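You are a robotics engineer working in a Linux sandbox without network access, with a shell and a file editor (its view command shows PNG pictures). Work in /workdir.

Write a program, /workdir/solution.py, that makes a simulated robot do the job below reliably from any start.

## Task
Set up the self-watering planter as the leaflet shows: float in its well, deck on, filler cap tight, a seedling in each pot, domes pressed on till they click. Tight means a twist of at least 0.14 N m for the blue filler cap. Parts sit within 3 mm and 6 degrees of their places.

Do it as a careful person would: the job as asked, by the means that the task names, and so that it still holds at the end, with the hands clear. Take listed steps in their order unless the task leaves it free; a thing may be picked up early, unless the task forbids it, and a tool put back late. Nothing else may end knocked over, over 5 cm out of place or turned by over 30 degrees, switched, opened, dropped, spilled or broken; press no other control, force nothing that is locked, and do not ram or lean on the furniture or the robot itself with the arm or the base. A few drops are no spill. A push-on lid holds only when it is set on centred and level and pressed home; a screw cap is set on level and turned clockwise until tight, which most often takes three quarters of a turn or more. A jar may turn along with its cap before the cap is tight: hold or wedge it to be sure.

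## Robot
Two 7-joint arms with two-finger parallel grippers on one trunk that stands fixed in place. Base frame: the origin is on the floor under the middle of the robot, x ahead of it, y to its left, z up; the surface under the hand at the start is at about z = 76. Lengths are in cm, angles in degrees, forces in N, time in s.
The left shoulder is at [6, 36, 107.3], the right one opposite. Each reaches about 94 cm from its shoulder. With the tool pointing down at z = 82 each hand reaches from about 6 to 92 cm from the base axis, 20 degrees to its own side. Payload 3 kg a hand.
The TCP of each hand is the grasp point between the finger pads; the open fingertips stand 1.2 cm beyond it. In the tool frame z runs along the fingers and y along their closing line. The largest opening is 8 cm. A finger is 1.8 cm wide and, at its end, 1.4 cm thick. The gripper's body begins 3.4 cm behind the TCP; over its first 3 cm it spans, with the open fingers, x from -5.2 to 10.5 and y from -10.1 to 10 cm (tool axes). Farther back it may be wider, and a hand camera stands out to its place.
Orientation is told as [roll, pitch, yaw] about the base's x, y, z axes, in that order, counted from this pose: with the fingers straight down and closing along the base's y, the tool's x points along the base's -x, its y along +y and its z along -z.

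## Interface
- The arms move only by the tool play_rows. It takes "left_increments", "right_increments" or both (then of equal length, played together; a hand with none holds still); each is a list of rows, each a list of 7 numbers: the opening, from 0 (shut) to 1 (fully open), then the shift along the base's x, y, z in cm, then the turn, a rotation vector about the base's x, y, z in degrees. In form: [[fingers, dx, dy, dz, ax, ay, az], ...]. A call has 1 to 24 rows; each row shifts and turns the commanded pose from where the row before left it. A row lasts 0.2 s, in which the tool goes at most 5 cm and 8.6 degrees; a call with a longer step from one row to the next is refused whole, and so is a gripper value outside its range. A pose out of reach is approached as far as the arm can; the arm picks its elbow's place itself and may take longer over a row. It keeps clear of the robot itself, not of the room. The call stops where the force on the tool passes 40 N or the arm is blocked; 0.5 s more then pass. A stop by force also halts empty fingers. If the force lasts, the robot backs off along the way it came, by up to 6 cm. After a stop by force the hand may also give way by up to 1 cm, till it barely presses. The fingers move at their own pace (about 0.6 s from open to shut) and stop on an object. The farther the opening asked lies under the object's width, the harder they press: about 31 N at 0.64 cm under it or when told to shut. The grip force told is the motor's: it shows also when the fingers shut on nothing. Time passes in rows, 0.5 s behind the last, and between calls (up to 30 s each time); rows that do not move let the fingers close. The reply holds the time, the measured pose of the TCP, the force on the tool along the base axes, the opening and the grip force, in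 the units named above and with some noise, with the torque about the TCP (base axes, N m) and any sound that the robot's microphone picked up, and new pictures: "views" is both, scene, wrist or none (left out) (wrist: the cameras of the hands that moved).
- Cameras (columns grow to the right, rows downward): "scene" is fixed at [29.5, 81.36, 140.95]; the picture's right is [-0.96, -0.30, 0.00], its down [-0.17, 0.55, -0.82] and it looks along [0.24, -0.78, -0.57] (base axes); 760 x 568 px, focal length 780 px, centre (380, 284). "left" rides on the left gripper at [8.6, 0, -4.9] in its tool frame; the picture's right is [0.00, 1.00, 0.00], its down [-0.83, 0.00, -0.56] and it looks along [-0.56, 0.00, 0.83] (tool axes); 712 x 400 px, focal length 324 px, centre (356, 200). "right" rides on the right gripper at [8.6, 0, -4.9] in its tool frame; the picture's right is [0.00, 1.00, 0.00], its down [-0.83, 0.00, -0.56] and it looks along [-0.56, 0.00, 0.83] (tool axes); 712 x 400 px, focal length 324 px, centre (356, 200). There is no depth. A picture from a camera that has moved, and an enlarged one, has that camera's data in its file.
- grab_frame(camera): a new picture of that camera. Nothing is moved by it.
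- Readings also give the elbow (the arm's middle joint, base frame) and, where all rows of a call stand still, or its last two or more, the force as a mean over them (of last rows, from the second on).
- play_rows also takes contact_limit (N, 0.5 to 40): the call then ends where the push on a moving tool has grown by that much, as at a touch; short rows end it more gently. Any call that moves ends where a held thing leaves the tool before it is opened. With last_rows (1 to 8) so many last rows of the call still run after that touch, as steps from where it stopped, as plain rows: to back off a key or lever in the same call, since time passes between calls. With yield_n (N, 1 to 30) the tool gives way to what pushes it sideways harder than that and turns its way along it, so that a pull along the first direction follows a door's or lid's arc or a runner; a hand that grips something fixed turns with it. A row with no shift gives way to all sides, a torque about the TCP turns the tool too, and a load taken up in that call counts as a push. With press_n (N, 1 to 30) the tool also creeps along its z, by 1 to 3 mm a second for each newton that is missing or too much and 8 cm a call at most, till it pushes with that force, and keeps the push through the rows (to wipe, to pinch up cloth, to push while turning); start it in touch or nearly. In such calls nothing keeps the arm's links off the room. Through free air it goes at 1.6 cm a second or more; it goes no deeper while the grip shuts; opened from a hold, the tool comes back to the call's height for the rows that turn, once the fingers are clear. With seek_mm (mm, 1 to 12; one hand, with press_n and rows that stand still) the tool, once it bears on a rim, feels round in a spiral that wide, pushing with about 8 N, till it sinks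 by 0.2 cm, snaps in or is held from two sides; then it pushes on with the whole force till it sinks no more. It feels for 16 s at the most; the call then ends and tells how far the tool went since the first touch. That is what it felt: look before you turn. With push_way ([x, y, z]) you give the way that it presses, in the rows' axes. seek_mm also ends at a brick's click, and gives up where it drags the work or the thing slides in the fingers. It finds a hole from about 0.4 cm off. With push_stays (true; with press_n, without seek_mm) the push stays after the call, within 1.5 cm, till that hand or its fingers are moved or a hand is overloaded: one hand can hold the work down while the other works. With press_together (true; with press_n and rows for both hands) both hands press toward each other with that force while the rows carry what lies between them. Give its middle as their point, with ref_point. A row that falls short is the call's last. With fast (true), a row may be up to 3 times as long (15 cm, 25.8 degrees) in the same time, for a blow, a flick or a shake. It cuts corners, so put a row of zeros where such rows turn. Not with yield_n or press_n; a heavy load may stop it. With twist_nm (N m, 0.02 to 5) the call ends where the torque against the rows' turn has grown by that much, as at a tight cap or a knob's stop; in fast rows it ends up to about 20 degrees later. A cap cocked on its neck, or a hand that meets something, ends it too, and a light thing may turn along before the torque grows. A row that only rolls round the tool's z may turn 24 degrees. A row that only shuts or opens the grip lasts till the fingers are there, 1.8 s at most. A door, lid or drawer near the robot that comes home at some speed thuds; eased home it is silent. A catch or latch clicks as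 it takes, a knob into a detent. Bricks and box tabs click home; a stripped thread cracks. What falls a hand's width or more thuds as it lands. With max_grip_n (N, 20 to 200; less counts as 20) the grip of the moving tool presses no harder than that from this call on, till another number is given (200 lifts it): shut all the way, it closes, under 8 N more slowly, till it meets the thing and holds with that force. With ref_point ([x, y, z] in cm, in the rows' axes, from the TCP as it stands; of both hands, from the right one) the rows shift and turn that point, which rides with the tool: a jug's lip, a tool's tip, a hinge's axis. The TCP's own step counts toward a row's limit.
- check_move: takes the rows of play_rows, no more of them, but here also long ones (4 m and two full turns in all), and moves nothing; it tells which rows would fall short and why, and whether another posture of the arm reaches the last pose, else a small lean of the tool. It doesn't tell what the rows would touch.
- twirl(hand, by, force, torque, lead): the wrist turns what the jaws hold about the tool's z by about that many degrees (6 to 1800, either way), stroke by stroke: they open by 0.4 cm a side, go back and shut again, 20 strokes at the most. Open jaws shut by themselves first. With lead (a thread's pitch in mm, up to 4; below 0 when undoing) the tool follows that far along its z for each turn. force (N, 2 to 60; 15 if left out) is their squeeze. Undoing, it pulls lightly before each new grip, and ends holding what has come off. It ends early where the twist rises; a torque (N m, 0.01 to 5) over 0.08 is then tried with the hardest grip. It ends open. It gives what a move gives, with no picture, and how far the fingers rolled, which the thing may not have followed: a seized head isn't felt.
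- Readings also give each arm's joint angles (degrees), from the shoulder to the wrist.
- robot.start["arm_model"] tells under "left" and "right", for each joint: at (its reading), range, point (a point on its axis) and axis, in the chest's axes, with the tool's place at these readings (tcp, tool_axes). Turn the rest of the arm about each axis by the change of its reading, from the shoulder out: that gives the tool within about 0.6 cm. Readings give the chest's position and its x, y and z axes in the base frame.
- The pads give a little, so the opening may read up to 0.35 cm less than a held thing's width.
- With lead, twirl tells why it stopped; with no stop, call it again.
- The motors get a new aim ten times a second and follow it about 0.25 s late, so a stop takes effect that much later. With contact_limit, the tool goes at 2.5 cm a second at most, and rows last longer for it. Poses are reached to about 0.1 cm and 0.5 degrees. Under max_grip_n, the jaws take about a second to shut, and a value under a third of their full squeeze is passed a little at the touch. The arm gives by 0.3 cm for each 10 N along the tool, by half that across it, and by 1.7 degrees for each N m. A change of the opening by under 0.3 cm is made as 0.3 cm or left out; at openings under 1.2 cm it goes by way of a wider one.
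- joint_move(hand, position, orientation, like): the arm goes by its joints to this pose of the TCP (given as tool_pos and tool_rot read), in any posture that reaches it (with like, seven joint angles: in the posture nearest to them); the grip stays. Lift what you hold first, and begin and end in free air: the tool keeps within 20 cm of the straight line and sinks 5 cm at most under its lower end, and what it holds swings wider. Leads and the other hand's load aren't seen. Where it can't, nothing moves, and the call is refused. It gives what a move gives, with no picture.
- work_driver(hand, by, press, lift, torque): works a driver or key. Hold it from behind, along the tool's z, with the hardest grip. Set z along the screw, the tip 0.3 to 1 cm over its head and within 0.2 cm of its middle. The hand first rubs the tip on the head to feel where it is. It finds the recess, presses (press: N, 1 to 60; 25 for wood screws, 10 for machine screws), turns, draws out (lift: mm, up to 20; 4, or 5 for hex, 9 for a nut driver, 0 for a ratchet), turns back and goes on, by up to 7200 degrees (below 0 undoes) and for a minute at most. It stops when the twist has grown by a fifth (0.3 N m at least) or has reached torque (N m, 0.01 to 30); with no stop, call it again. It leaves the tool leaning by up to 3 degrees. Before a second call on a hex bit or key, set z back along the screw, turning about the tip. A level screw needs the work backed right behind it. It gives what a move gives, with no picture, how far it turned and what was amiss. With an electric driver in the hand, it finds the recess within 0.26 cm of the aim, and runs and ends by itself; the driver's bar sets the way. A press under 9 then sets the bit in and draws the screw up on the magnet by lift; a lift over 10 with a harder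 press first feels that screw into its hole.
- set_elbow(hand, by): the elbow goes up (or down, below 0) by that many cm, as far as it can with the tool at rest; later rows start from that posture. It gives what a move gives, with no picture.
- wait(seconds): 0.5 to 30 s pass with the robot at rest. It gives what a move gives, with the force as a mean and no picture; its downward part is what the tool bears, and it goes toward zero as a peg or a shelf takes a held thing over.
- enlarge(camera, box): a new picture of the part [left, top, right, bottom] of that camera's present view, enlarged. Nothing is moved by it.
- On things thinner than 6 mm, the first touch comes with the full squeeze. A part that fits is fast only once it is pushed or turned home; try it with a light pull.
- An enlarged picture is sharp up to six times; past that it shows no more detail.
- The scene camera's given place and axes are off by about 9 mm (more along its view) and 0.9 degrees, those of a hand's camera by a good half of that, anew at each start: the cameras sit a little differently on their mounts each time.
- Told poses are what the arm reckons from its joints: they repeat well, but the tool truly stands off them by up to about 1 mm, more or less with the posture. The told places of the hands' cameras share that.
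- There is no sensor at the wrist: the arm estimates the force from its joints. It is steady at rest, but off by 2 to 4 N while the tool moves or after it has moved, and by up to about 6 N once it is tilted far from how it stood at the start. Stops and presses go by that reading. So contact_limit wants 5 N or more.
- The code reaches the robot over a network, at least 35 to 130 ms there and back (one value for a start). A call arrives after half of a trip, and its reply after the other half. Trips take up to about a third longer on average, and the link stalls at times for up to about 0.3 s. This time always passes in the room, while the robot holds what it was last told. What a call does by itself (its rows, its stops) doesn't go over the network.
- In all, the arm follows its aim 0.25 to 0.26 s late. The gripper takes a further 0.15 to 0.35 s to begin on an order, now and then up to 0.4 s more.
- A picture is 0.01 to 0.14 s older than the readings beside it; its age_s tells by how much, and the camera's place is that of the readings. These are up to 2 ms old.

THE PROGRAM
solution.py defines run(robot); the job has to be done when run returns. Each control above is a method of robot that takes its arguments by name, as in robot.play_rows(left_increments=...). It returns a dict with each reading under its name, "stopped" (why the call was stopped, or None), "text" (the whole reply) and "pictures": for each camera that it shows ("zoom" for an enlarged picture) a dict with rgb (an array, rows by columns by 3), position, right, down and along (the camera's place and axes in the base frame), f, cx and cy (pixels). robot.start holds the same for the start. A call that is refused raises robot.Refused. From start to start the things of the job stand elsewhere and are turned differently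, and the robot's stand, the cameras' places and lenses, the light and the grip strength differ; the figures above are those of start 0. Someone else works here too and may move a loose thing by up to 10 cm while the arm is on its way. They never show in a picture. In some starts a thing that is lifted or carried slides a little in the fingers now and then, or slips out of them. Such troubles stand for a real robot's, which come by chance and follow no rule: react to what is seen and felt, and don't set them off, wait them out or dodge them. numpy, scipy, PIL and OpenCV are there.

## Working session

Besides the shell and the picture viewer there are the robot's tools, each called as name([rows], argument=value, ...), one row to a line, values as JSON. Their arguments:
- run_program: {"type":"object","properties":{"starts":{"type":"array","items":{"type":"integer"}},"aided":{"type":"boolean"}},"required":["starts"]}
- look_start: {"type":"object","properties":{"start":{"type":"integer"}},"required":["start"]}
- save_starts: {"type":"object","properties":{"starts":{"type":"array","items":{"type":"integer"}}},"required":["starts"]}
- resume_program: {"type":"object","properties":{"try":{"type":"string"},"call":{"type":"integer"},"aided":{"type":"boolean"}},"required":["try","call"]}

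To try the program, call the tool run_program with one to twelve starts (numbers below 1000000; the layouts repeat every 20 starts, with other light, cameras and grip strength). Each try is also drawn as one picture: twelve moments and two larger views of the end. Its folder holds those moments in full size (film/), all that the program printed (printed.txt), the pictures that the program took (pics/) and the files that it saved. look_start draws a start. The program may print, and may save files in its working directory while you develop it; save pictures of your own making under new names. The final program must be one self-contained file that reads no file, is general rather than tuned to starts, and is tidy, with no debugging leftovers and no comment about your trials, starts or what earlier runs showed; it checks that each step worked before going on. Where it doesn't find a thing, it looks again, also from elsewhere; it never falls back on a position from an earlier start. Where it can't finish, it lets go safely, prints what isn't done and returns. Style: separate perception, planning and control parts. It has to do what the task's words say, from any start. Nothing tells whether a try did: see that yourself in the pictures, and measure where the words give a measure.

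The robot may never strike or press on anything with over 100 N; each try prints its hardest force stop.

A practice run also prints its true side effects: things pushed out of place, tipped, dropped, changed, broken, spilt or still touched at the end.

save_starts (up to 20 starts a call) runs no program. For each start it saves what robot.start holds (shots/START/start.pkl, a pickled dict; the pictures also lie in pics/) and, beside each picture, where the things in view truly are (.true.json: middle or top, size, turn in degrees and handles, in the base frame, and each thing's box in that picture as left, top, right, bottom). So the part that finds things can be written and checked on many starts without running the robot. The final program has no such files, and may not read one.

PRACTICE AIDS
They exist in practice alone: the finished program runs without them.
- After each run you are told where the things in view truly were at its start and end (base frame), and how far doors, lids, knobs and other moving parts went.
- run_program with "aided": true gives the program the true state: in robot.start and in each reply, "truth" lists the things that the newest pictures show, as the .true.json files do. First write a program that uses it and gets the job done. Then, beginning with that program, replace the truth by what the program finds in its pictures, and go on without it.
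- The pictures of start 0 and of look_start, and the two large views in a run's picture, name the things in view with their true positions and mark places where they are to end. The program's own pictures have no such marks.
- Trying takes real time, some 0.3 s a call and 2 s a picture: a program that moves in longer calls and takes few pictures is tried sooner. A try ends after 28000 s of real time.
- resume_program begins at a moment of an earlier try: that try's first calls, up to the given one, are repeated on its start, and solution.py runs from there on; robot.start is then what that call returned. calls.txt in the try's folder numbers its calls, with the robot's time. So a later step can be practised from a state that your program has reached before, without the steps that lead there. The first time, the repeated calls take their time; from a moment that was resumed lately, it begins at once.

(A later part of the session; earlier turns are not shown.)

run_program(starts=[13,18,19,2,4,21,27,34], aided=true)

```text
start 13: the program ran to its end; ended at 392 s after 297 calls; force stops 0; side effects: none; picture: runs/023_start13/film.png
truly, at the start (base frame, cm): white planter trough middle [53.6, -12.0, 80.0], turned -93.0 degrees; cork float middle [78.6, -34.3, 78.8], turned -114.0 degrees; green planter deck middle [67.3, -10.0, 79.3], turned -90.0 degrees; small clay pot middle [47.3, 16.0, 78.0], turned 89.0 degrees; basil seedling plug middle [46.5, 3.9, 77.6], turned -80.0 degrees; small clay pot middle [62.1, 19.3, 79.1], turned 71.0 degrees; basil seedling plug middle [62.1, 10.4, 80.4], turned 46.0 degrees; small clay pot middle [68.7, 16.2, 79.1], turned -90.0 degrees; basil seedling plug middle [68.7, 9.0, 80.4], turned -90.0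 degrees; clear dome middle [51.6, -37.3, 79.4], turned -145.0 degrees; clear dome middle [77.1, -39.9, 78.3], turned 11.0 degrees; clear dome middle [65.0, -36.9, 79.4], turned 172.0 degrees; blue filler cap middle [74.1, -22.0, 76.7], turned 97.0 degrees; planter leaflet middle [81.4, 10.6, 89.3], turned -90.0 degrees; coffee pot middle [62.0, -51.3, 80.5], turned 90.0 degrees; potting work board middle [61.5, -10.0, 77.1], turned -90.0 degrees
truly, at the end (base frame, cm): white planter trough middle [55.7, -12.1, 80.0], turned -93.0 degrees; cork float middle [55.1, -22.5, 80.7], turned -84.0 degrees; green planter deck middle [55.7, -12.1, 83.4], turned -93.0 degrees; small clay pot middle [47.3, 16.0, 78.0], turned 89.0 degrees; basil seedling plug middle [46.5, 3.9, 77.6], turned -80.0 degrees; small clay pot middle [62.1, 19.3, 79.1], turned 71.0 degrees; basil seedling plug middle [62.1, 10.4, 80.4], turned 46.0 degrees; small clay pot middle [68.7, 16.2, 79.1], turned -90.0 degrees; basil seedling plug middle [68.7, 9.0, 80.4], turned -90.0 degrees; clear dome middle [51.6, -37.3, 79.4], turned -145.0 degrees; clear dome middle [77.1, -39.9, 78.3], turned 11.0 degrees; clear dome middle [65.0, -36.9, 79.4], turned 172.0 degrees; blue filler cap middle [74.1, -22.0, 76.7], turned 97.0 degrees; potting work board middle [61.5, -10.0, 77.1], turned -90.0 degrees; planter leaflet middle [81.4, 10.6, 89.3], turned -90.0 degrees; soda bottle middle [87.0, -31.0, 85.7], turned 90.0 degrees
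truly, parts that move: lighter trigger slides from 0 (shut) to 3 (open) mm: -0 at the start, -0 to -0 on the way, -0 at the end; soda stand head slides from 0 (shut) to 150 (open) mm: 0 at the start, 0 to 0 on the way, 0 at the end; soda siphon stand gas button slides from 0 (shut) to 6 (open) mm: -0 at the start, -0 to -0 on the way, -0 at the end; coffee mill crank turns from 0 (shut) to 360 (open) degrees: 0 at the start, 0 to 0 on the way, 0 at the end
175 To put the deck on: the deck does not sit as it should.
213 To put the deck on: the deck does not sit as it should.
255 To put the deck on: the deck does not sit as it should.
297 To put the deck on: the deck does not sit as it should.
dev abort
calls 297 pictures 87 sim 392 real 588 cpu 50

start 18: the program ran to its end; ended at 826 s after 527 calls; force stops 0; side effects: none; picture: runs/023_start18/film.png
truly, at the start (base frame, cm): white planter trough middle [66.3, 0.0, 80.0], turned -90.0 degrees; cork float middle [83.2, -31.1, 78.8], turned 111.0 degrees; green planter deck middle [77.3, 0.0, 79.3], turned -90.0 degrees; small clay pot middle [63.8, 29.6, 79.1], turned -168.0 degrees; basil seedling plug middle [56.9, 21.9, 77.6], turned -89.0 degrees; small clay pot middle [72.8, 25.9, 79.1], turned -91.0 degrees; basil seedling plug middle [71.5, 19.0, 80.4], turned -90.0 degrees; small clay pot middle [78.7, 26.2, 79.1], turned -90.0 degrees; basil seedling plug middle [78.7, 19.0, 80.4], turned -90.0 degrees; clear dome middle [65.1, -21.0, 79.4], turned -5.0 degrees; clear dome middle [74.0, -19.7, 79.4], turned 94.0 degrees; clear dome middle [83.3, -23.9, 79.0], turned -148.0 degrees; blue filler cap middle [86.0, -17.8, 76.7], turned 176.0 degrees; coffee pot middle [72.0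, -41.3, 80.5], turned 90.0 degrees; potting work board middle [71.5, 0.0, 77.1], turned -90.0 degrees; planter leaflet middle [91.4, 20.6, 89.3], turned -90.0 degrees
truly, at the end (base frame, cm): white planter trough middle [66.3, 0.0, 80.0], turned -90.0 degrees; green planter deck middle [66.3, 0.0, 83.4], turned -90.0 degrees; small clay pot middle [66.3, 8.9, 81.9], turned -168.0 degrees; basil seedling plug middle [66.3, -4.0, 83.6], turned 132.0 degrees; small clay pot middle [66.2, 2.5, 81.9], turned -93.0 degrees; basil seedling plug middle [66.1, 2.5, 83.6], turned -106.0 degrees; small clay pot middle [66.3, -4.0, 81.9], turned -135.0 degrees; basil seedling plug middle [66.2, 8.9, 83.6], turned -90.0 degrees; clear dome middle [66.3, 8.9, 86.3], turned -37.0 degrees; clear dome middle [66.2, 2.5, 86.3], turned 35.0 degrees; clear dome middle [66.3, -4.0, 86.3], turned -121.0 degrees; blue filler cap middle [66.2, -10.4, 84.1], turned 162.0 degrees; lighter trigger middle [66.5, 65.6, 78.8], slid to -0.0 (shut 0.0, open 0.3); coffee pot middle [72.0, -41.3, 80.5], turned 90.0 degrees
truly, parts that move: lighter trigger slides from 0 (shut) to 3 (open) mm: -0 at the start, -0 to -0 on the way, -0 at the end; soda siphon stand gas button slides from 0 (shut) to 6 (open) mm: -0 at the start, -0 to -0 on the way, -0 at the end; soda stand head slides from 0 (shut) to 150 (open) mm: 0 at the start, 0 to 0 on the way, 0 at the end; coffee mill crank turns from 0 (shut) to 360 (open) degrees: 0 at the start, 0 to 0 on the way, 0 at the end
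444 To press dome 2 on: the planter is no longer where it was seen.
527 The planter is set up.
calls 527 pictures 125 sim 826 real 1683 cpu 80

start 19: the program ran to its end; ended at 950 s after 587 calls; force stops 0; side effects: none; picture: runs/023_start19/film.png
truly, at the start (base frame, cm): white planter trough middle [64.6, 3.3, 80.0], turned 86.0 degrees; cork float middle [80.2, -10.9, 79.9], turned 28.0 degrees; green planter deck middle [77.3, 10.0, 79.3], turned -90.0 degrees; small clay pot middle [69.8, 22.6, 79.1], turned -104.0 degrees; basil seedling plug middle [63.0, 28.1, 80.4], turned -146.0 degrees; small clay pot middle [71.5, 36.2, 79.1], turned -90.0 degrees; basil seedling plug middle [64.1, 46.1, 77.6], turned 178.0 degrees; small clay pot middle [78.7, 36.2, 79.1], turned -90.0 degrees; basil seedling plug middle [70.3, 29.2, 80.4], turned 45.0 degrees; clear dome middle [64.3, -16.2, 79.4], turned -90.0 degrees; clear dome middle [71.5, -16.2, 79.4], turned -90.0 degrees; clear dome middle [86.9, -12.3, 78.3], turned 175.0 degrees; blue filler cap middle [85.3, -2.9, 76.7], turned 62.0 degrees; coffee pot middle [72.0, -31.3, 80.5], turned 90.0 degrees; potting work board middle [71.5, 10.0, 77.1], turned -90.0 degrees; soda bottle middle [97.0, -11.0, 85.7], turned 90.0 degrees
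truly, at the end (base frame, cm): white planter trough middle [64.7, 3.4, 80.0], turned 86.0 degrees; green planter deck middle [64.7, 3.3, 83.4], turned 86.0 degrees; small clay pot middle [65.0, 7.4, 81.9], turned -74.0 degrees; basil seedling plug middle [64.7, 0.9, 83.6], turned -77.0 degrees; small clay pot middle [64.6, 0.9, 81.9], turned -91.0 degrees; basil seedling plug middle [64.9, 7.4, 83.6], turned 41.0 degrees; small clay pot middle [64.1, -5.4, 81.9], turned -89.0 degrees; basil seedling plug middle [64.0, -5.4, 83.6], turned 45.0 degrees; clear dome middle [64.1, -5.4, 86.3], turned -46.0 degrees; clear dome middle [64.6, 0.9, 86.3], turned -180.0 degrees; clear dome middle [65.0, 7.4, 86.3], turned 99.0 degrees; blue filler cap middle [65.3, 13.7, 84.1], turned -170.0 degrees
truly, parts that move: soda stand head slides from 0 (shut) to 150 (open) mm: 0 at the start, 0 to 0 on the way, 0 at the end; coffee mill crank turns from 0 (shut) to 360 (open) degrees: 0 at the start, 0 to 0 on the way, 0 at the end
155 To put the deck on: the deck does not sit as it should.
370 To put seedling 2 in: the planter is no longer where it was seen.
448 To put seedling 3 in: the seedling does not sit as it should.
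587 The planter is set up.
calls 587 pictures 140 sim 950 real 1846 cpu 84

start 2: the program ran to its end; ended at 940 s after 600 calls; force stops 0; side effects: none; picture: runs/023_start2/film.png
truly, at the start (base frame, cm): white planter trough middle [66.3, 0.0, 80.0], turned -90.0 degrees; cork float middle [72.1, -26.2, 79.9], turned 17.0 degrees; green planter deck middle [77.3, 0.0, 79.3], turned -90.0 degrees; small clay pot middle [58.3, 29.3, 78.0], turned -90.0 degrees; basil seedling plug middle [63.3, 21.3, 80.4], turned -100.0 degrees; small clay pot middle [69.0, 32.7, 78.0], turned -34.0 degrees; basil seedling plug middle [71.8, 17.7, 80.4], turned 101.0 degrees; small clay pot middle [78.7, 26.2, 79.1], turned -90.0 degrees; basil seedling plug middle [78.7, 19.0, 80.4], turned -90.0 degrees; clear dome middle [61.9, -24.2, 79.4], turned 2.0 degrees; clear dome middle [84.2, -19.2, 78.3], turned -140.0 degrees; clear dome middle [87.2, -7.7, 78.3], turned 97.0 degrees; blue filler cap middle [69.1, -17.0, 77.8], turned 162.0 degrees; coffee pot middle [72.0, -41.3, 80.5], turned 90.0 degrees; planter leaflet middle [91.4, 20.6, 89.3], turned -90.0 degrees; potting work board middle [71.5, 0.0, 77.1], turned -90.0 degrees
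truly, at the end (base frame, cm): white planter trough middle [66.4, 0.0, 80.0], turned -90.0 degrees; green planter deck middle [66.4, 0.1, 83.4], turned -90.0 degrees; small clay pot middle [66.4, -3.9, 81.9], turned -130.0 degrees; basil seedling plug middle [66.2, 2.6, 83.6], turned -86.0 degrees; small clay pot middle [66.3, 2.6, 81.9], turned 108.0 degrees; basil seedling plug middle [66.3, 8.8, 83.6], turned 101.0 degrees; small clay pot middle [66.3, 8.9, 81.9], turned -90.0 degrees; basil seedling plug middle [66.3, -3.8, 83.6], turned -92.0 degrees; clear dome middle [66.3, 8.9, 86.3], turned 16.0 degrees; clear dome middle [66.3, 2.6, 86.3], turned -110.0 degrees; clear dome middle [66.4, -3.9, 86.3], turned -158.0 degrees; blue filler cap middle [66.4, -10.3, 84.1], turned -122.0 degrees; lighter trigger middle [66.5, 65.6, 78.8], slid to -0.0 (shut 0.0, open 0.3); coffee pot middle [72.0, -41.3, 80.5], turned 90.0 degrees
truly, parts that move: lighter trigger slides from 0 (shut) to 3 (open) mm: -0 at the start, -0 to -0 on the way, -0 at the end; soda siphon stand gas button slides from 0 (shut) to 6 (open) mm: -0 at the start, -0 to -0 on the way, -0 at the end; soda stand head slides from 0 (shut) to 150 (open) mm: 0 at the start, 0 to 0 on the way, 0 at the end; coffee mill crank turns from 0 (shut) to 360 (open) degrees: 0 at the start, 0 to 0 on the way, 0 at the end
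152 To put the deck on: the deck does not sit as it should.
332 To put pot 3 in: the right arm did not get where it should: it fell short.
542 To press dome 3 on: the dome is no longer as it was seen.
600 The planter is set up.
calls 600 pictures 139 sim 940 real 1770 cpu 79

start 4: the program ran to its end; ended at 1022 s after 611 calls; force stops 0; side effects: none; picture: runs/023_start4/film.png
truly, at the start (base frame, cm): white planter trough middle [52.4, 0.7, 80.0], turned 90.0 degrees; cork float middle [62.6, -29.9, 79.9], turned -48.0 degrees; green planter deck middle [67.3, 0.0, 79.3], turned -90.0 degrees; small clay pot middle [51.7, 33.7, 78.0], turned -156.0 degrees; basil seedling plug middle [45.7, 23.5, 77.6], turned 68.0 degrees; small clay pot middle [58.7, 34.3, 78.0], turned -4.0 degrees; basil seedling plug middle [63.3, 16.6, 80.4], turned 178.0 degrees; small clay pot middle [68.7, 26.2, 79.1], turned -90.0 degrees; basil seedling plug middle [61.5, 24.9, 80.4], turned -11.0 degrees; clear dome middle [49.6, -27.3, 79.0], turned 34.0 degrees; clear dome middle [76.0, -30.5, 78.3], turned -135.0 degrees; clear dome middle [75.8, -12.6, 78.3], turned 56.0 degrees; blue filler cap middle [72.1, -20.1, 77.6], turned 126.0 degrees; soda stand head middle [88.0, -8.0, 114.5], slid to 0.0 (shut 0.0, open 15.0); soda siphon stand gas button middle [88.0, -8.0, 117.0], slid to -0.0 (shut 0.0, open 0.6); planter leaflet middle [81.4, 20.6, 89.3], turned -90.0 degrees
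truly, at the end (base frame, cm): white planter trough middle [55.4, 0.8, 80.0], turned 90.0 degrees; green planter deck middle [55.4, 0.8, 83.4], turned 90.0 degrees; small clay pot middle [55.4, -1.7, 81.9], turned 80.0 degrees; basil seedling plug middle [55.3, 4.7, 83.6], turned -179.0 degrees; small clay pot middle [55.4, 4.8, 81.9], turned 165.0 degrees; basil seedling plug middle [55.4, -8.0, 83.6], turned 178.0 degrees; small clay pot middle [55.4, -7.9, 81.9], turned -90.0 degrees; basil seedling plug middle [55.4, -1.7, 83.6], turned -12.0 degrees; clear dome middle [55.4, -7.9, 86.3], turned 34.0 degrees; clear dome middle [55.4, -1.7, 86.3], turned -89.0 degrees; clear dome middle [55.4, 4.8, 86.3], turned -79.0 degrees; blue filler cap middle [55.3, 11.2, 84.1], turned -77.0 degrees; coffee pot middle [62.0, -41.3, 80.5], turned 90.0 degrees; lighter trigger middle [56.5, 65.6, 78.8], slid to -0.0 (shut 0.0, open 0.3); candle snuffer middle [62.7, 61.3, 78.2], turned -92.0 degrees; candle lighter middle [56.3, 64.1, 77.2], turned -100.0 degrees
truly, parts that move: soda stand head slides from 0 (shut) to 150 (open) mm: 0 at the start, 0 to 0 on the way, 0 at the end; soda siphon stand gas button slides from 0 (shut) to 6 (open) mm: -0 at the start, -0 to -0 on the way, -0 at the end; lighter trigger slides from 0 (shut) to 3 (open) mm: -0 at the start, -0 to -0 on the way, -0 at the end; coffee mill crank turns from 0 (shut) to 360 (open) degrees: 0 at the start, 0 to 0 on the way, 0 at the end
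611 The planter is set up.
calls 611 pictures 136 sim 1022 real 1890 cpu 86

start 21: the program ran to its end; ended at 782 s after 487 calls; force stops 0; side effects: none; picture: runs/023_start21/film.png
truly, at the start (base frame, cm): white planter trough middle [51.3, -10.0, 80.0], turned -90.0 degrees; cork float middle [72.0, -14.1, 78.8], turned 16.0 degrees; green planter deck middle [62.3, -10.0, 79.3], turned -90.0 degrees; small clay pot middle [47.6, 16.7, 79.1], turned -144.0 degrees; basil seedling plug middle [49.3, 9.0, 80.4], turned -90.0 degrees; small clay pot middle [56.0, 19.7, 79.1], turned -81.0 degrees; basil seedling plug middle [54.7, 9.3, 80.4], turned 149.0 degrees; small clay pot middle [63.7, 16.2, 79.1], turned -90.0 degrees; basil seedling plug middle [63.7, 9.0, 80.4], turned -90.0 degrees; clear dome middle [44.8, -29.5, 79.0], turned -100.0 degrees; clear dome middle [70.2, -33.4, 78.3], turned -105.0 degrees; clear dome middle [60.2, -35.4, 79.4], turned -23.0 degrees; blue filler cap middle [53.4, -36.4, 77.8], turned 23.0 degrees; planter leaflet middle [76.4, 10.6, 89.3], turned -90.0 degrees; soda stand head middle [83.0, -18.0, 114.5], slid to 0.0 (shut 0.0, open 15.0); soda siphon stand gas button middle [83.0, -18.0, 117.0], slid to -0.0 (shut 0.0, open 0.6)
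truly, at the end (base frame, cm): white planter trough middle [51.4, -10.0, 80.0], turned -90.0 degrees; green planter deck middle [51.4, -10.1, 83.4], turned -90.0 degrees; small clay pot middle [51.4, -1.4, 81.9], turned -130.0 degrees; basil seedling plug middle [51.4, -14.2, 83.6], turned -90.0 degrees; small clay pot middle [51.4, -7.8, 81.9], turned -65.0 degrees; basil seedling plug middle [51.4, -7.8, 83.6], turned 135.0 degrees; small clay pot middle [51.4, -14.2, 81.9], turned -45.0 degrees; basil seedling plug middle [51.5, -1.4, 83.6], turned -93.0 degrees; clear dome middle [51.4, -14.2, 86.3], turned -161.0 degrees; clear dome middle [51.4, -7.8, 86.3], turned -75.0 degrees; clear dome middle [51.4, -1.4, 86.3], turned -22.0 degrees; blue filler cap middle [51.4, -20.5, 84.1], turned 24.0 degrees; lighter trigger middle [51.6, 55.5, 78.8], slid to -0.0 (shut 0.0, open 0.3); coffee pot middle [57.0, -51.3, 80.5], turned 90.0 degrees; candle lighter middle [51.3, 54.1, 77.2], turned -100.0 degrees; candle snuffer middle [57.7, 51.3, 78.2], turned -92.0 degrees
truly, parts that move: soda stand head slides from 0 (shut) to 150 (open) mm: 0 at the start, 0 to 0 on the way, 0 at the end; soda siphon stand gas button slides from 0 (shut) to 6 (open) mm: -0 at the start, -0 to -0 on the way, -0 at the end; lighter trigger slides from 0 (shut) to 3 (open) mm: -0 at the start, -0 to -0 on the way, -0 at the end; coffee mill crank turns from 0 (shut) to 360 (open) degrees: 0 at the start, 0 to 0 on the way, 0 at the end
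487 The planter is set up.
calls 487 pictures 114 sim 782 real 1581 cpu 71

start 27: the program ran to its end; ended at 414 s after 304 calls; force stops 0; side effects: none; picture: runs/023_start27/film.png
truly, at the start (base frame, cm): white planter trough middle [51.3, 10.0, 80.0], turned -90.0 degrees; cork float middle [53.8, -9.8, 79.9], turned 79.0 degrees; green planter deck middle [62.3, 10.0, 79.3], turned -90.0 degrees; small clay pot middle [46.7, 37.8, 79.1], turned 87.0 degrees; basil seedling plug middle [49.3, 29.0, 80.4], turned -90.0 degrees; small clay pot middle [56.5, 36.2, 79.1], turned -90.0 degrees; basil seedling plug middle [56.5, 29.0, 80.4], turned -90.0 degrees; small clay pot middle [63.7, 36.2, 79.1], turned -90.0 degrees; basil seedling plug middle [63.7, 29.0, 80.4], turned -90.0 degrees; clear dome middle [61.0, -14.5, 79.4], turned -62.0 degrees; clear dome middle [69.8, -17.4, 78.3], turned 169.0 degrees; blue filler cap middle [68.6, -7.1, 76.7], turned 160.0 degrees; soda stand head middle [83.0, 2.0, 114.5], slid to 0.0 (shut 0.0, open 15.0); soda siphon stand gas button middle [83.0, 2.0, 117.0], slid to -0.0 (shut 0.0, open 0.6); soda bottle middle [82.0, -11.0, 85.7], turned 90.0 degrees; coffee mill middle [80.3, -34.0, 87.8], turned -90.0 degrees
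truly, at the end (base frame, cm): white planter trough middle [51.3, 10.1, 80.0], turned -90.0 degrees; cork float middle [51.3, -0.3, 80.7], turned 49.0 degrees; green planter deck middle [51.3, 10.1, 83.4], turned -90.0 degrees; small clay pot middle [46.7, 37.8, 79.1], turned 87.0 degrees; basil seedling plug middle [49.3, 29.0, 80.4], turned -90.0 degrees; small clay pot middle [56.5, 36.2, 79.1], turned -90.0 degrees; basil seedling plug middle [56.5, 29.0, 80.4], turned -90.0 degrees; small clay pot middle [63.7, 36.2, 79.1], turned -90.0 degrees; basil seedling plug middle [63.7, 29.0, 80.4], turned -90.0 degrees; clear dome middle [47.2, -21.8, 78.9], turned 78.0 degrees; clear dome middle [61.0, -14.5, 79.4], turned -62.0 degrees; clear dome middle [69.8, -17.4, 78.3], turned 169.0 degrees; blue filler cap middle [68.6, -7.1, 76.7], turned 160.0 degrees; potting work board middle [56.5, 10.0, 77.1], turned -90.0 degrees; planter leaflet middle [76.4, 30.6, 89.3], turned -90.0 degrees; music box lid middle [56.8, -68.0, 84.0], turned to -0.0 degrees (shut 0.0, open 100.0)
truly, parts that move: soda stand head slides from 0 (shut) to 150 (open) mm: 0 at the start, 0 to 0 on the way, 0 at the end; soda siphon stand gas button slides from 0 (shut) to 6 (open) mm: -0 at the start, -0 to -0 on the way, -0 at the end; music box lid turns from 0 (shut) to 100 (open) degrees: -0 at the start, -0 to -0 on the way, -0 at the end; coffee mill crank turns from 0 (shut) to 360 (open) degrees: 0 at the start, 0 to 0 on the way, 0 at the end
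170 To put the deck on: the deck does not sit as it should.
226 To put the deck on: the deck does not sit as it should.
264 To put the deck on: the deck does not sit as it should.
304 To put the deck on: the deck does not sit as it should.
dev abort
calls 304 pictures 78 sim 414 real 646 cpu 48

start 34: the program ran to its end; ended at 1117 s after 698 calls; force stops 0; side effects: sow dome0 is still touched; picture: runs/023_start34/film.png
truly, at the start (base frame, cm): white planter trough middle [45.4, -5.7, 79.9], turned 119.0 degrees; cork float middle [64.2, -24.4, 79.9], turned 86.0 degrees; green planter deck middle [62.3, -5.0, 79.3], turned -90.0 degrees; small clay pot middle [50.0, 28.7, 78.0], turned -4.0 degrees; basil seedling plug middle [41.0, 15.5, 77.6], turned 90.0 degrees; small clay pot middle [56.5, 21.2, 79.1], turned -90.0 degrees; basil seedling plug middle [51.7, 14.0, 80.4], turned 111.0 degrees; small clay pot middle [63.7, 21.2, 79.1], turned -90.0 degrees; basil seedling plug middle [63.7, 14.0, 80.4], turned -90.0 degrees; clear dome middle [46.6, -26.0, 79.4], turned -33.0 degrees; clear dome middle [56.5, -31.2, 79.4], turned -90.0 degrees; clear dome middle [71.6, -34.8, 78.3], turned -83.0 degrees; blue filler cap middle [56.6, -24.2, 77.8], turned -71.0 degrees; planter leaflet middle [76.4, 15.6, 89.3], turned -90.0 degrees; soda stand head middle [83.0, -13.0, 114.5], slid to 0.0 (shut 0.0, open 15.0); soda siphon stand gas button middle [83.0, -13.0, 117.0], slid to -0.0 (shut 0.0, open 0.6)
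truly, at the end (base frame, cm): white planter trough middle [50.7, -5.6, 80.0], turned 95.0 degrees; green planter deck middle [50.8, -5.6, 83.4], turned 95.0 degrees; small clay pot middle [50.5, -1.6, 81.9], turned 82.0 degrees; basil seedling plug middle [50.6, -1.5, 83.6], turned -91.0 degrees; small clay pot middle [59.5, -20.9, 98.2], turned 73.0 degrees; basil seedling plug middle [50.9, -8.1, 83.6], turned 111.0 degrees; small clay pot middle [50.9, -8.0, 81.9], turned -120.0 degrees; basil seedling plug middle [59.8, -21.3, 99.9], turned 73.0 degrees; clear dome middle [60.0, -21.9, 102.4], turned 98.0 degrees; clear dome middle [50.9, -8.0, 86.3], turned -104.0 degrees; clear dome middle [50.5, -1.6, 86.3], turned -38.0 degrees; blue filler cap middle [49.9, 4.8, 84.1], turned -41.0 degrees; soda stand head middle [83.0, -13.0, 114.5], slid to 0.0 (shut 0.0, open 15.0); soda siphon stand gas button middle [83.0, -13.0, 117.0], slid to -0.0 (shut 0.0, open 0.6); soda bottle middle [82.0, -26.0, 85.7], turned 90.0 degrees; potting work board middle [56.6, -4.9, 77.1], turned -90.0 degrees
truly, parts that move: soda stand head slides from 0 (shut) to 150 (open) mm: 0 at the start, 0 to 0 on the way, 0 at the end; soda siphon stand gas button slides from 0 (shut) to 6 (open) mm: -0 at the start, -0 to -0 on the way, -0 at the end; lighter trigger slides from 0 (shut) to 3 (open) mm: -0 at the start, -0 to -0 on the way, -0 at the end; coffee mill crank turns from 0 (shut) to 360 (open) degrees: 0 at the start, 0 to 0 on the way, 0 at the end
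152 To put the float in its well: the float does not sit as it should.
333 To put pot 3 in: the pot is no longer as it was seen.
511 To press dome 1 on: the dome does not go into its place.
642 To look it all over: a dome does not sit as it should.
658 To look it all over: a dome does not sit as it should.
685 To look it all over: the planter is no longer where it was seen.
698 To look it all over: the trough is not to be found.
dev abort
calls 698 pictures 165 sim 1117 real 2024 cpu 114
```

```bash
cd /workdir && for r in 13 27 2 19; do echo "## $r"; awk '/== put the deck on/{f=1} f{print} /does not sit/{if(f&&n++>0)exit} /== screw/{exit}' runs/023_start$r/trace.txt | cut -c1-200 | head -24; done
```

```text
## 13
  203 151 == put the deck on
  203 151 take right deck cost 5.8 [ 67.3 -10.8  79.7] y0 l[-0. -0.] -> [ 55.7 -12.1  82.5] tilt 0>0
  207 155   refit deck 1 s0.79 m0.80 n2 [ 67.34 -10.04  79.47] t0  err[ 0.04 -0.04  0.17] tilt 0.2/0 yaw0.1
  212 158   refit deck 1 s0.82 m0.87 n2 [ 67.34 -10.05  79.48] t0  err[ 0.04 -0.05  0.18] tilt 0.2/0 yaw0.1
  212 158   refit deck 2 s0.84 m0.85 n2 [ 67.34 -10.05  79.48] t0  err[ 0.04 -0.05  0.18] tilt 0.2/0 yaw0.1
  225 168   held deck m0.80 slid [ 0.02 -0.01 -0.04] [ 0.   -0.05  0.07]  err[ 0.03 -0.03  0.14] tilt 0.1/0 yaw-0.1
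  225 169   planter ['0.81', '0.81']  err[ 0.03 -0.02  0.1 ] tilt 0.0/0 yaw-0.2
  225 169   base trough ['0.80'] [ 55.73 -12.02  80.1 ]  err[ 0.03 -0.02  0.1 ] tilt 0.0/0 yaw-0.2
  231 172   lowered left 0.03 off [-0.02  0.05  0.03] F [-1.8 -0.3 -0.7] op 2.09 dq 8
  235 175   planter ['0.77', '0.56']  err[-0.37  0.    0.1 ] tilt 0.0/0 yaw-0.0
  235 175   seen_in deck False [(0.43, 0.37, [0.02, 0.0, 0.01], 0.3), (0.82, 0.84, [-0.01, 0.39, 0.01], 0.5)]
  235 175 !! To put the deck on: the deck does not sit as it should.
  251 188   found again deck s0.82 m0.84 n30 [ 55.7  -12.05  83.6 ] -93  err[ 0.   -0.05  0.2 ] tilt 0.9/0 yaw-0.2
  251 188 take right deck cost 0.4 [ 55.7 -12.8  83.1] y-3 l[-0. -1.] -> [ 55.3 -12.   82.5] tilt 1>0
  259 192   refit deck 1 s0.80 m0.82 n2 [ 55.7  -12.02  83.58] t1  err[ 0.   -0.02  0.18] tilt 0.9/0 yaw-0.2
  264 195   refit deck 1 s0.79 m0.84 n2 [ 55.72 -11.99  83.56] t1  err[0.02 0.01 0.16] tilt 0.9/0 yaw-0.2
  264 195   refit deck 2 s0.84 m0.85 n2 [ 55.71 -12.    83.57] t1  err[ 0.01 -0.    0.17] tilt 0.9/0 yaw-0.2
  276 205   held deck m0.78 slid [0.03 0.   0.02] [ 0.03  0.16 -0.02]  err[ 0.09 -0.09  0.06] tilt 0.2/1 yaw0.2
  276 206   planter ['0.51', '0.78']  err[ 0.02 -0.02  0.09] tilt 0.0/0 yaw-0.2
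  276 206   base trough ['0.82'] [ 55.72 -12.02  80.09]  err[ 0.02 -0.02  0.09] tilt 0.0/0 yaw-0.2
  283 210   lowered left 0.06 off [-0.02  0.05  0.06] F [-0.1  0.3  0.3] op 2.11 dq 12
  287 213   planter ['0.83', '0.70']  err[-0.46 -0.    0.1 ] tilt 0.0/0 yaw-0.3
  287 213   seen_in deck False [(0.39, 0.34, [-0.02, -0.03, 0.03], 0.4), (0.81, 0.82, [-0.05, 0.45, 0.02], 1.0)]
  287 213 !! To put the deck on: the deck does not sit as it should.
## 27
  173 127 == put the deck on
  173 127 take left deck cost 5.8 [62.3  9.2 79.6] y0 l[-0. -0.] -> [51.3 10.  82.4] tilt 0>0
  180 133   refit deck 1 s0.81 m0.82 n2 [62.23 10.   79.36] t0  err[-0.07  0.    0.06] tilt 0.1/0 yaw0.0
  185 136   refit deck 1 s0.84 m0.88 n2 [62.27 10.   79.38] t0  err[-0.03  0.    0.08] tilt 0.1/0 yaw0.1
  185 136   refit deck 2 s0.86 m0.86 n2 [62.25 10.01 79.38] t0  err[-0.05  0.01  0.08] tilt 0.1/0 yaw0.1
  197 146   held deck m0.81 slid [-0.08  0.06 -0.  ] [ 0.03 -0.02  0.2 ]  err[-0.03  0.06  0.05] tilt 0.3/0 yaw-0.0
  197 147   planter ['0.86', '0.86']  err[-0.04  0.05  0.02] tilt 0.1/0 yaw0.0
  197 147   base trough ['0.87'] [51.25 10.04 80.02]  err[-0.05  0.04  0.02] tilt 0.1/0 yaw0.0
  204 151    play_rows {'contact_limit': 6.0} stopped in row 14 (left hand): the force on the tool changed by as much as was asked [51.23, 9.22, 84.14] [0.2, 0.1, -2.3]
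  213 157    play_rows {'contact_limit': 6.0} stopped in row 13 (left hand): the force on the tool changed by as much as was asked [51.06, 9.14, 84.2] [-0.5, -0.2, -1.4]
  222 163    play_rows {'contact_limit': 6.0} stopped in row 14 (left hand): the force on the tool changed by as much as was asked [51.4, 9.23, 84.16] [-1.3, -0.2, -1.0]
  229 167   lowered left 0.03 off [-0.06 -0.    0.03] F [ 0.7 -1.2 -1.5] op 2.1 dq 1
  232 170   planter ['0.85', '0.65']  err[-0.51  0.02  0.02] tilt 0.1/0 yaw0.3
  232 170   seen_in deck False [(0.47, 0.42, [0.0, 0.04, 0.01], 0.1), (0.83, 0.86, [0.01, 0.44, 0.01], 0.8)]
  232 170 !! To put the deck on: the deck does not sit as it should.
  249 183   found again deck s0.83 m0.86 n30 [51.14  9.97 83.49] -90  err[-0.16 -0.03  0.09] tilt 0.6/0 yaw0.2
  249 183 take left deck cost 0.4 [51.1  9.2 83. ] y0 l[-0. -1.] -> [50.8 10.  82.4] tilt 1>0
  256 187   refit deck 1 s0.81 m0.82 n2 [51.21 10.01 83.49] t1  err[-0.09  0.01  0.09] tilt 0.6/0 yaw0.1
  261 190   refit deck 1 s0.82 m0.85 n2 [51.21 10.04 83.48] t1  err[-0.09  0.04  0.08] tilt 0.6/0 yaw0.1
  261 190   refit deck 2 s0.86 m0.86 n2 [51.21 10.03 83.48] t1  err[-0.09  0.03  0.08] tilt 0.6/0 yaw0.1
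  273 200   held deck m0.78 slid [-0.09  0.05  0.03] [-0.    0.17  0.33]  err[-0.06  0.06  0.06] tilt 0.3/1 yaw0.2
  273 201   planter ['0.64', '0.84']  err[-0.03  0.05  0.02] tilt 0.1/0 yaw0.0
  273 201   base trough ['0.86'] [51.28 10.04 80.02]  err[-0.02  0.04  0.02] tilt 0.1/0 yaw0.0
  280 205    play_rows {'contact_limit': 6.0} stopped in row 13 (left hand): the force on the tool changed by as much as was asked [51.07, 9.25, 83.41] [0.2, 0.3, -1.8]
## 2
  174 127 == put the deck on
  174 127 take right deck cost 8.6 [77.3 -0.8 79.6] y-0 l[-0. -0.] -> [66.3  0.1 82.4] tilt 0>0
  176 131   refit deck 1 s0.81 m0.83 n2 [77.19  0.04 79.29] t0  err[-0.11  0.04 -0.01] tilt 0.1/0 yaw-0.1
  181 134   refit deck 1 s0.79 m0.85 n2 [77.17  0.04 79.29] t0  err[-0.13  0.04 -0.01] tilt 0.0/0 yaw-0.1
  181 134   refit deck 2 s0.84 m0.86 n2 [77.18  0.04 79.29] t0  err[-0.12  0.04 -0.01] tilt 0.0/0 yaw-0.1
  194 144   held deck m0.79 slid [ 0.07  0.02 -0.01] [-0.01  0.03  0.06]  err[-0.12  0.03 -0.01] tilt 0.3/0 yaw-0.3
  194 145   planter ['0.85', '0.85']  err[-0.08  0.07 -0.01] tilt 0.1/0 yaw-0.1
  194 145   base trough ['0.84'] [66.22  0.07 79.98]  err[-0.08  0.07 -0.02] tilt 0.1/0 yaw-0.1
  201 149   lowered left 0.01 off [ 0.03 -0.02  0.01] F [-0.2  0.3 -1.1] op 2.07 dq 10
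  205 152   planter ['0.88', '0.65']  err[-0.46  0.05 -0.01] tilt 0.1/0 yaw-0.0
  205 152   seen_in deck False [(0.46, 0.41, [-0.01, 0.06, -0.0], 0.2), (0.8, 0.82, [-0.01, 0.42, -0.01], 0.3)]
  205 152 !! To put the deck on: the deck does not sit as it should.
  228 167   found again deck s0.82 m0.80 n30 [66.39  0.03 83.35] -90  err[ 0.09  0.03 -0.05] tilt 0.1/0 yaw-0.1
  228 167 take right deck cost 1.1 [66.4 -0.8 82.8] y-0 l[-0.  0.] -> [65.8  0.1 82.4] tilt 0>0
  238 173   refit deck 1 s0.82 m0.83 n2 [66.24  0.09 83.42] t0  err[-0.06  0.09  0.02] tilt 0.1/0 yaw-0.1
  243 176   refit deck 1 s0.81 m0.85 n2 [66.24  0.09 83.42] t0  err[-0.06  0.09  0.02] tilt 0.1/0 yaw-0.1
  243 176   refit deck 2 s0.85 m0.86 n2 [66.25  0.09 83.43] t0  err[-0.05  0.09  0.03] tilt 0.1/0 yaw-0.1
  255 186   held deck m0.70 slid [ 0.08  0.01 -0.01] [0.04 0.02 0.25]  err[-0.12  0.03  0.01] tilt 0.3/0 yaw-0.3
  255 187   planter ['0.53', '0.83']  err[-0.09  0.06 -0.01] tilt 0.1/0 yaw-0.1
  255 187   base trough ['0.83'] [66.22  0.06 79.99]  err[-0.08  0.06 -0.01] tilt 0.1/0 yaw-0.1
  262 191   lowered left -0.02 off [-0.01  0.01 -0.02] F [-1.8  0.1  0.6] op 2.07 dq 10
  266 194   planter ['0.85', '0.65']  err[-0.09  0.04 -0.01] tilt 0.1/0 yaw-0.1
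  266 194   seen_in deck True [(0.8, 0.82, [0.03, -0.01, -0.01], 0.4), (0.8, 0.82, [0.06, -0.03, -0.02], 0.6)]
  266 194 == screw the filler cap tight
## 19
  182 127 == put the deck on
  182 127 take left deck cost 8.9 [77.3  9.3 79.6] y0 l[ 0. -0.] -> [64.6  3.3 82.4] tilt 0>0
  190 133   refit deck 1 s0.79 m0.80 n2 [77.3  10.1  79.32] t0  err[-0.    0.1   0.02] tilt 0.1/0 yaw-0.1
  195 136   refit deck 1 s0.75 m0.80 n2 [77.29 10.09 79.31] t0  err[-0.01  0.09  0.01] tilt 0.1/0 yaw0.0
  195 136   refit deck 2 s0.81 m0.82 n2 [77.29 10.1  79.31] t0  err[-0.01  0.1   0.01] tilt 0.1/0 yaw-0.0
  214 147   held deck m0.77 slid [-0.04 -0.05 -0.03] [-0.05 -0.13  0.35]  err[ 0.08  0.05 -0.06] tilt 0.3/0 yaw0.3
  214 148   planter ['0.81', '0.81']  err[0.02 0.04 0.02] tilt 0.1/0 yaw-0.2
  214 148   base trough ['0.81'] [64.62  3.34 80.02]  err[0.02 0.04 0.02] tilt 0.1/0 yaw-0.2
  221 152   lowered left 0.13 off [0.03 0.09 0.13] F [ 0.9 -0.3  1. ] op 2.1 dq 22
  225 155   planter ['0.85', '0.57']  err[ 0.48 -0.01  0.02] tilt 0.1/0 yaw-0.2
  225 155   seen_in deck False [(0.37, 0.31, [0.02, 0.11, -0.02], 0.1), (0.78, 0.79, [0.07, 0.52, -0.06], 0.3)]
  225 155 !! To put the deck on: the deck does not sit as it should.
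  245 168   found again deck s0.78 m0.75 n30 [64.56  3.43 83.51] 86  err[0.06 0.03 0.11] tilt 1.3/0 yaw-0.2
  245 168 take left deck cost 0.8 [64.6  4.2 83. ] y-4 l[-0. -1.] -> [65.1  3.3 82.4] tilt 1>0
  254 172   refit deck 1 s0.75 m0.76 n2 [64.5   3.45 83.43] t1  err[-0.    0.05  0.03] tilt 1.3/0 yaw-0.3
  258 175   refit deck 1 s0.76 m0.80 n2 [64.5   3.45 83.41] t1  err[-0.    0.05  0.01] tilt 1.3/0 yaw-0.3
  258 175   refit deck 2 s0.80 m0.80 n2 [64.49  3.45 83.41] t1  err[-0.01  0.05  0.01] tilt 1.3/0 yaw-0.3
  271 185   held deck m0.74 slid [-0.02  0.03 -0.03] [-0.08  0.05 -0.19]  err[-0.05  0.13  0.  ] tilt 0.3/1 yaw-0.1
  271 186   planter ['0.31', '0.82']  err[-0.02  0.1   0.01] tilt 0.1/0 yaw-0.1
  271 186   base trough ['0.84'] [64.59  3.4  80.01]  err[-0.01  0.1   0.01] tilt 0.1/0 yaw-0.1
  278 190   lowered left -0.02 off [ 0.01 -0.03 -0.02] F [1.8 1.2 0.8] op 2.1 dq 6
  282 193   planter ['0.86', '0.86']  err[-0.02  0.08  0.02] tilt 0.2/0 yaw-0.2
  282 193   seen_in deck True [(0.76, 0.78, [-0.01, 0.01, -0.04], 0.1), (0.78, 0.79, [-0.02, 0.02, -0.06], 0.2)]
  282 193 == screw the filler cap tight
```

```bash
cd /workdir && awk '($2>=140 && $2<=172) || ($2>=322 && $2<=350) || $2>=492' runs/023_start34/trace.txt | grep -v "^ \{2,4\}[a-zA-Z]" | cut -c1-210 | head -120
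```

```text
  205 144   held float m0.60 slid [-0.01  0.02 -0.01] [0.01 0.01 0.  ]  err[ 0.02 -0.03 -0.09] tilt 0.4/0
  205 145   planter ['0.68', '0.68']  err[-0.04  0.02 -0.  ] tilt 0.0/0 yaw-0.4
  205 145   base trough ['0.78'] [50.66 -5.59 80.  ]  err[-0.04  0.01 -0.  ] tilt 0.0/0 yaw-0.4
  214 149   lowered left 0.03 off [-0.1   0.02  0.03] F [ 0.1 -1.2  1. ] op 0.7 dq 20
  218 152   planter ['0.66', '0.66']  err[-0.04  0.02  0.  ] tilt 0.1/0 yaw-0.3
  218 152   seen_in float False [(0.55, 0.48, [-0.0, 0.02, -0.03], 0.1), (0.66, 0.61, [-0.07, -0.1, 0.49], 5.8)]
  218 152 !! To put the float in its well: the float does not sit as it should.
  224 155   unwound right [ -5. -39. -14. 153. -10.  66. -12.]
  236 164   planter ['0.81', '0.81']  err[-0.02  0.02  0.02] tilt 0.1/0 yaw-0.3
  236 164   seen_in float True [(0.68, 0.62, [0.03, 0.02, -0.04], 0.2), (0.68, 0.62, [-0.06, -0.23, 0.08], 3.1)]
  236 164 == put the deck on
  236 164 take right deck cost 8.9 [62.3 -5.7 79.6] y0 l[ 0. -0.] -> [50.7 -5.6 82.4] tilt 0>0
  244 170   refit deck 1 s0.79 m0.80 n2 [62.32 -4.92 79.34] t0  err[0.02 0.08 0.04] tilt 0.2/0 yaw0.1
  536 323   refit pot 1 s0.83 m0.83 n2 [40.76 29.29 78.02] t0  err[-0.04  0.09  0.02] tilt 0.0/0
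  536 323 take right pot cost 4.3 [40.8 29.3 80.5] y-0 l[0. 0.] -> [50.3 -1.6 79.9] tilt 0>0
  548 330   refit pot 1 s0.78 m0.78 n2 [40.75 29.31 77.99] t0  err[-0.05  0.11 -0.01] tilt 0.0/0
  553 333 !! To put pot 3 in: the pot is no longer as it was seen.
  577 346   seen_in pot False [(0.14, 0.18, [-0.05, 0.01, 0.04], 0.3), (0.18, 0.24, [-0.7, -0.38, -0.38], 2.2)]
  577 346   parts pot [([44.6, 36.0, 78.0], 0.84, 0)] doubt 0
  577 346 take left pot cost 3.8 [44.6 36.  80.5] y0 l[-0.  0.] -> [50.3 -1.6 79.9] tilt 0>0
  583 350   refit pot 1 s0.78 m0.79 n2 [44.59 35.96 78.01] t0  err[-0.01  0.06  0.01] tilt 0.0/0
  808 494   held dome m0.59 slid [0.03 0.01 0.06] [-0.01  0.07  0.  ]  err[ 0.51  0.29 -0.33] tilt 0.5/0
  808 495   planter ['0.77', '0.77']  err[ 0.02 -0.04  0.01] tilt 0.2/0 yaw0.0
  808 495   base pot ['0.78'] [ 51.5  -14.41  81.88]  err[-0.    0.09 -0.02] tilt 0.2/0
  818 499    play_rows {'contact_limit': 6.0} stopped in row 23 (right hand): the force on the tool changed by as much as was asked [51.55, -14.35, 87.32] [0.4, -0.8, 0.5]
  819 500   lowered left 0.61 off [0.04 0.03 0.61] F [ 0.5 -0.7  0.6] op 4.62 dq 55
  823 504   held dome m0.60 slid [-0.03 -0.01 -0.05] [ 0.02  0.03 -0.  ]  err[ 0.59  0.36 -0.36] tilt 0.2/1
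  823 505   planter ['0.76', '0.76']  err[ 0.02 -0.07  0.02] tilt 0.2/0 yaw0.0
  823 505   base pot ['0.78'] [ 51.51 -14.44  81.89]  err[ 0.01  0.06 -0.01] tilt 0.2/0
  832 509    play_rows {'contact_limit': 6.0} stopped in row 22 (right hand): the force on the tool changed by as much as was asked [51.51, -14.43, 87.31] [0.8, -0.2, 1.0]
  834 510   lowered left 0.65 off [ 0.01 -0.03  0.65] F [ 0.8 -0.5  0.7] op 4.62 dq 55
  836 511 !! To press dome 1 on: the dome does not go into its place.
  840 514   held dome m0.76 slid [ 0.47 -0.01 -0.13] [-0.02 -2.72 -0.  ]  err[ 0.2  -0.1  -0.18] tilt 2.8/1
  843 517   held dome m0.70 slid [0.   0.01 0.  ] [-0.02  0.02 -0.  ]  err[ 0.18 -0.02 -0.22] tilt 0.3/2
  849 521   lowered left 0.07 off [0.03 0.   0.07] F [ 0.7 -2.4  0.6] op 4.62 dq 44
  853 524   refit dome 1 s0.78 m0.77 n2 [ 38.58 -16.94  78.33] t0  err[-0.02  0.06  0.03] tilt 0.0/0
  853 524 take right dome cost 1.3 [ 38.6 -16.9  78.7] y0 l[ 0. 10.] -> [ 51.5 -14.4  84. ] tilt 0>0
  867 527   unwound right [ -5. -39. -14. 152.  -9.  66. -12.]
  871 531   refit dome 1 s0.75 m0.75 n2 [ 38.55 -16.92  78.34] t0  err[-0.05  0.08  0.04] tilt 0.0/0
  876 534   refit dome 1 s0.80 m0.80 n2 [ 38.58 -16.92  78.32] t0  err[-0.02  0.08  0.02] tilt 0.0/0
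  876 534   refit dome 2 s0.81 m0.80 n2 [ 38.57 -16.92  78.33] t0  err[-0.03  0.08  0.03] tilt 0.0/0
  889 544   held dome m0.69 slid [-0.    0.01 -0.  ] [ 0.01 -0.01  0.  ]  err[-0.05 -0.01 -0.05] tilt 0.0/0
  889 545   planter ['0.77', '0.77']  err[-0.01 -0.03  0.02] tilt 0.2/0 yaw0.0
  889 545   base pot ['0.80'] [ 51.48 -14.41  81.89]  err[-0.02  0.09 -0.01] tilt 0.2/0
  899 549   lowered left 0.02 off [ 0.04 -0.    0.02] F [-0.1 -1.8  2.7] op 4.67 dq 4
  902 552   planter ['0.71', '0.71']  err[-0.    0.03 -0.  ] tilt 0.3/0 yaw-0.0
  902 552   seen_in dome True [(0.42, 0.61, [-0.02, 0.01, 0.07], 0.5), (0.45, 0.64, [-0.03, 0.03, 0.18], 1.0)]
  910 558    play_rows {'contact_limit': 6.0} stopped in row 9 (right hand): the force on the tool changed by as much as was asked [51.52, -14.37, 89.99] [-0.5, -1.3, 1.0]
  916 561    play_rows {'press_n': 20} heard: snap [51.59, -14.34, 89.84] [-4.0, -3.5, 20.5]
  918 563 == press dome 2 on
  918 563 take right dome cost 2.8 [ 56.6 -31.1  79.7] y60 l[ 0. -0.] -> [50.9 -8.  84. ] tilt 0>0
  923 567   refit dome 1 s0.63 m0.79 n2 [ 56.65 -31.08  79.45] t0  err[0.05 0.02 0.05] tilt 0.0/0
  928 570   refit dome 1 s0.41 m0.76 n2 [ 56.65 -31.11  79.45] t0  err[ 0.05 -0.01  0.05] tilt 0.0/0
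  928 570   refit dome 2 s0.58 m0.81 n2 [ 56.65 -31.1   79.46] t0  err[0.05 0.   0.06] tilt 0.0/0
  943 580   held dome m0.75 slid [0.01 0.02 0.02] [ 0.03 -0.02  0.  ]  err[0.01 0.02 0.  ] tilt 0.8/1
  943 581   planter ['0.68', '0.68']  err[0.04 0.   0.  ] tilt 0.3/0 yaw0.0
  943 581   base pot ['0.80'] [50.86 -8.   81.89]  err[ 0.06  0.1  -0.01] tilt 0.3/0
  952 585   lowered left 0.01 off [ 0.05 -0.04  0.01] F [ 1.3 -1.8  0.1] op 4.62 dq 6
  956 588   planter ['0.69', '0.69']  err[ 0.03 -0.05  0.01] tilt 0.3/0 yaw0.0
  956 588   seen_in dome True [(0.35, 0.61, [0.01, 0.03, 0.01], 0.3), (0.36, 0.62, [0.02, 0.05, 0.02], 0.7)]
  964 594    play_rows {'contact_limit': 6.0} stopped in row 10 (right hand): the force on the tool changed by as much as was asked [51.02, -8.07, 90.0] [0.0, -2.3, 1.2]
  969 597    play_rows {'press_n': 20} heard: snap [51.02, -8.05, 89.86] [-3.8, -4.2, 19.8]
  972 599 == press dome 3 on
  972 599 take right dome cost 4.4 [ 71.7 -34.7  78.7] y-90 l[-0. -0.] -> [50.4 -1.7 84. ] tilt 0>0
  980 604   refit dome 1 s0.81 m0.80 n2 [ 71.63 -34.7   78.32] t0  err[0.03 0.1  0.02] tilt 0.0/0
  984 607   refit dome 1 s0.81 m0.82 n2 [ 71.62 -34.73  78.32] t0  err[0.02 0.07 0.02] tilt 0.0/0
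  984 607   refit dome 2 s0.85 m0.85 n2 [ 71.63 -34.72  78.32] t0  err[0.03 0.08 0.02] tilt 0.0/0
 1000 617   held dome m0.72 slid [-0.01  0.02 -0.01] [-0.01  0.02 -0.  ]  err[-0.1   0.05 -0.02] tilt 0.5/1
 1000 618   planter ['0.70', '0.70']  err[0.01 0.07 0.01] tilt 0.4/0 yaw0.1
 1000 618   base pot ['0.81'] [50.37 -1.59 81.93]  err[-0.03  0.11  0.03] tilt 0.4/0
 1009 622   lowered left -0.03 off [ 0.1   0.02 -0.03] F [ 0.9 -0.9  0.7] op 4.66 dq 2
 1013 625   planter ['0.59', '0.59']  err[0.01 0.04 0.01] tilt 0.4/0 yaw-0.3
 1013 625   seen_in dome True [(0.5, 0.46, [0.02, -0.01, -0.07], 0.4), (0.56, 0.55, [-0.07, -0.17, -0.42], 2.0)]
 1020 631    play_rows {'contact_limit': 6.0} stopped in row 7 (right hand): the force on the tool changed by as much as was asked [50.41, -1.82, 90.0] [0.0, -1.6, 0.4]
 1025 634    play_rows {'press_n': 20} heard: snap [50.43, -1.77, 89.86] [-4.3, -4.7, 20.1]
 1028 636 == look it all over
 1034 642   planter ['0.53', '0.53']  err[0.06 0.05 0.  ] tilt 0.4/0 yaw-0.3
 1034 642   seen_in dome False [(0.4, 0.35, [-0.03, -0.02, -0.0], 0.3), (0.58, 0.55, [-0.29, 0.07, 0.1], 1.6)]
 1034 642 !! To look it all over: a dome does not sit as it should.
 1051 652   planter ['0.51', '0.56']  err[ 0.   -0.35  0.08] tilt 0.4/0 yaw-0.2
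 1051 652   seen_in dome True [(0.61, 0.57, [-0.08, -0.02, 0.03], 0.7), (0.64, 0.6, [-0.09, 0.01, 0.04], 1.3)]
 1057 658   planter ['0.52', '0.50']  err[ 0.04 -0.33  0.03] tilt 0.4/0 yaw-0.3
 1057 658   seen_in dome False [(0.42, 0.36, [0.02, 0.02, 0.03], 0.0), (0.57, 0.54, [-0.25, 0.25, 0.15], 6.4)]
 1057 658 !! To look it all over: a dome does not sit as it should.
 1070 667   planter ['0.48', '0.49']  err[ 0.05 -0.26  0.06] tilt 0.4/0 yaw-0.3
 1070 667   seen_in dome False [(0.42, 0.37, [-0.05, 0.02, -0.02], 0.2), (0.48, 0.42, [-0.33, 0.04, 0.13], 4.4)]
 1070 667   parts dome [([51.6, -14.3, 86.2], 0.69, 1)] doubt 0
 1070 667 take right dome cost 1.3 [ 51.6 -14.3  86.6] y-45 l[ 1. -0.] -> [ 51.7 -13.7  83.8] tilt 1>0
 1078 671   refit dome 1 s0.61 m0.57 n9 [ 51.48 -14.26  86.3 ] t1  err[-0.12  0.14 -0.  ] tilt 1.1/0
 1082 674   refit dome 1 s0.70 m0.70 n2 [ 51.57 -14.37  86.31] t1  err[-0.03  0.03  0.01] tilt 1.1/0
 1082 674   refit dome 2 s0.72 m0.70 n2 [ 51.58 -14.38  86.29] t1  err[-0.02  0.02 -0.01] tilt 1.1/0
 1094 684   held dome m0.65 slid [ 0.02 -0.    0.03] [ 0.03 -0.03 -0.  ]  err[-0.01  0.09  0.05] tilt 0.5/1
 1094 685 !! To look it all over: the planter is no longer where it was seen.
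 1117 698 !! To look it all over: the trough is not to be found.
 1117 698 Traceback (most recent call last):
<run_path>.Lost: the trough is not to be found
During handling of the above exception, another exception occurred:
RuntimeError: dev abort
```

```bash
cd /workdir && python dev/replay.py 023_start34 own quiet all 625 642 652 2>&1 | tail -3; awk '($2>=474 && $2<=494)' runs/023_start34/trace.txt | cut -c1-200
```

```text
  778 474   lowered left -0.09 off [ 0.07 -0.03 -0.09] F [ 0.8 -1.8 -0.6] op 3.22 dq 41
  782 477   planter ['0.79', '0.79']  err[ 0.   -0.01  0.01] tilt 0.2/0 yaw0.1
  782 477   seen_in seedling True [(0.48, 0.46, [0.0, 0.02, -0.02], 0.0), (0.51, 0.53, [0.25, 0.22, 0.41], 5.4)]
  782 477 == press dome 1 on
  782 477 take right dome cost 1.1 [ 46.6 -25.9  79.8] y30 l[ 0. -0.] -> [ 51.5 -14.4  84. ] tilt 0>0
  788 481   refit dome 1 s0.41 m0.72 n2 [ 46.72 -25.94  79.42] t0  err[0.02 0.06 0.02] tilt 0.0/0
  793 484   refit dome 1 s0.62 m0.61 n9 [ 47.2  -25.79  79.35] t0  err[ 0.5   0.21 -0.05] tilt 0.0/0
  793 484   refit dome 2 s0.61 m0.65 n9 [ 47.29 -25.6   79.15] t0  err[ 0.59  0.4  -0.25] tilt 0.0/0
  808 494   held dome m0.59 slid [0.03 0.01 0.06] [-0.01  0.07  0.  ]  err[ 0.51  0.29 -0.33] tilt 0.5/0
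```

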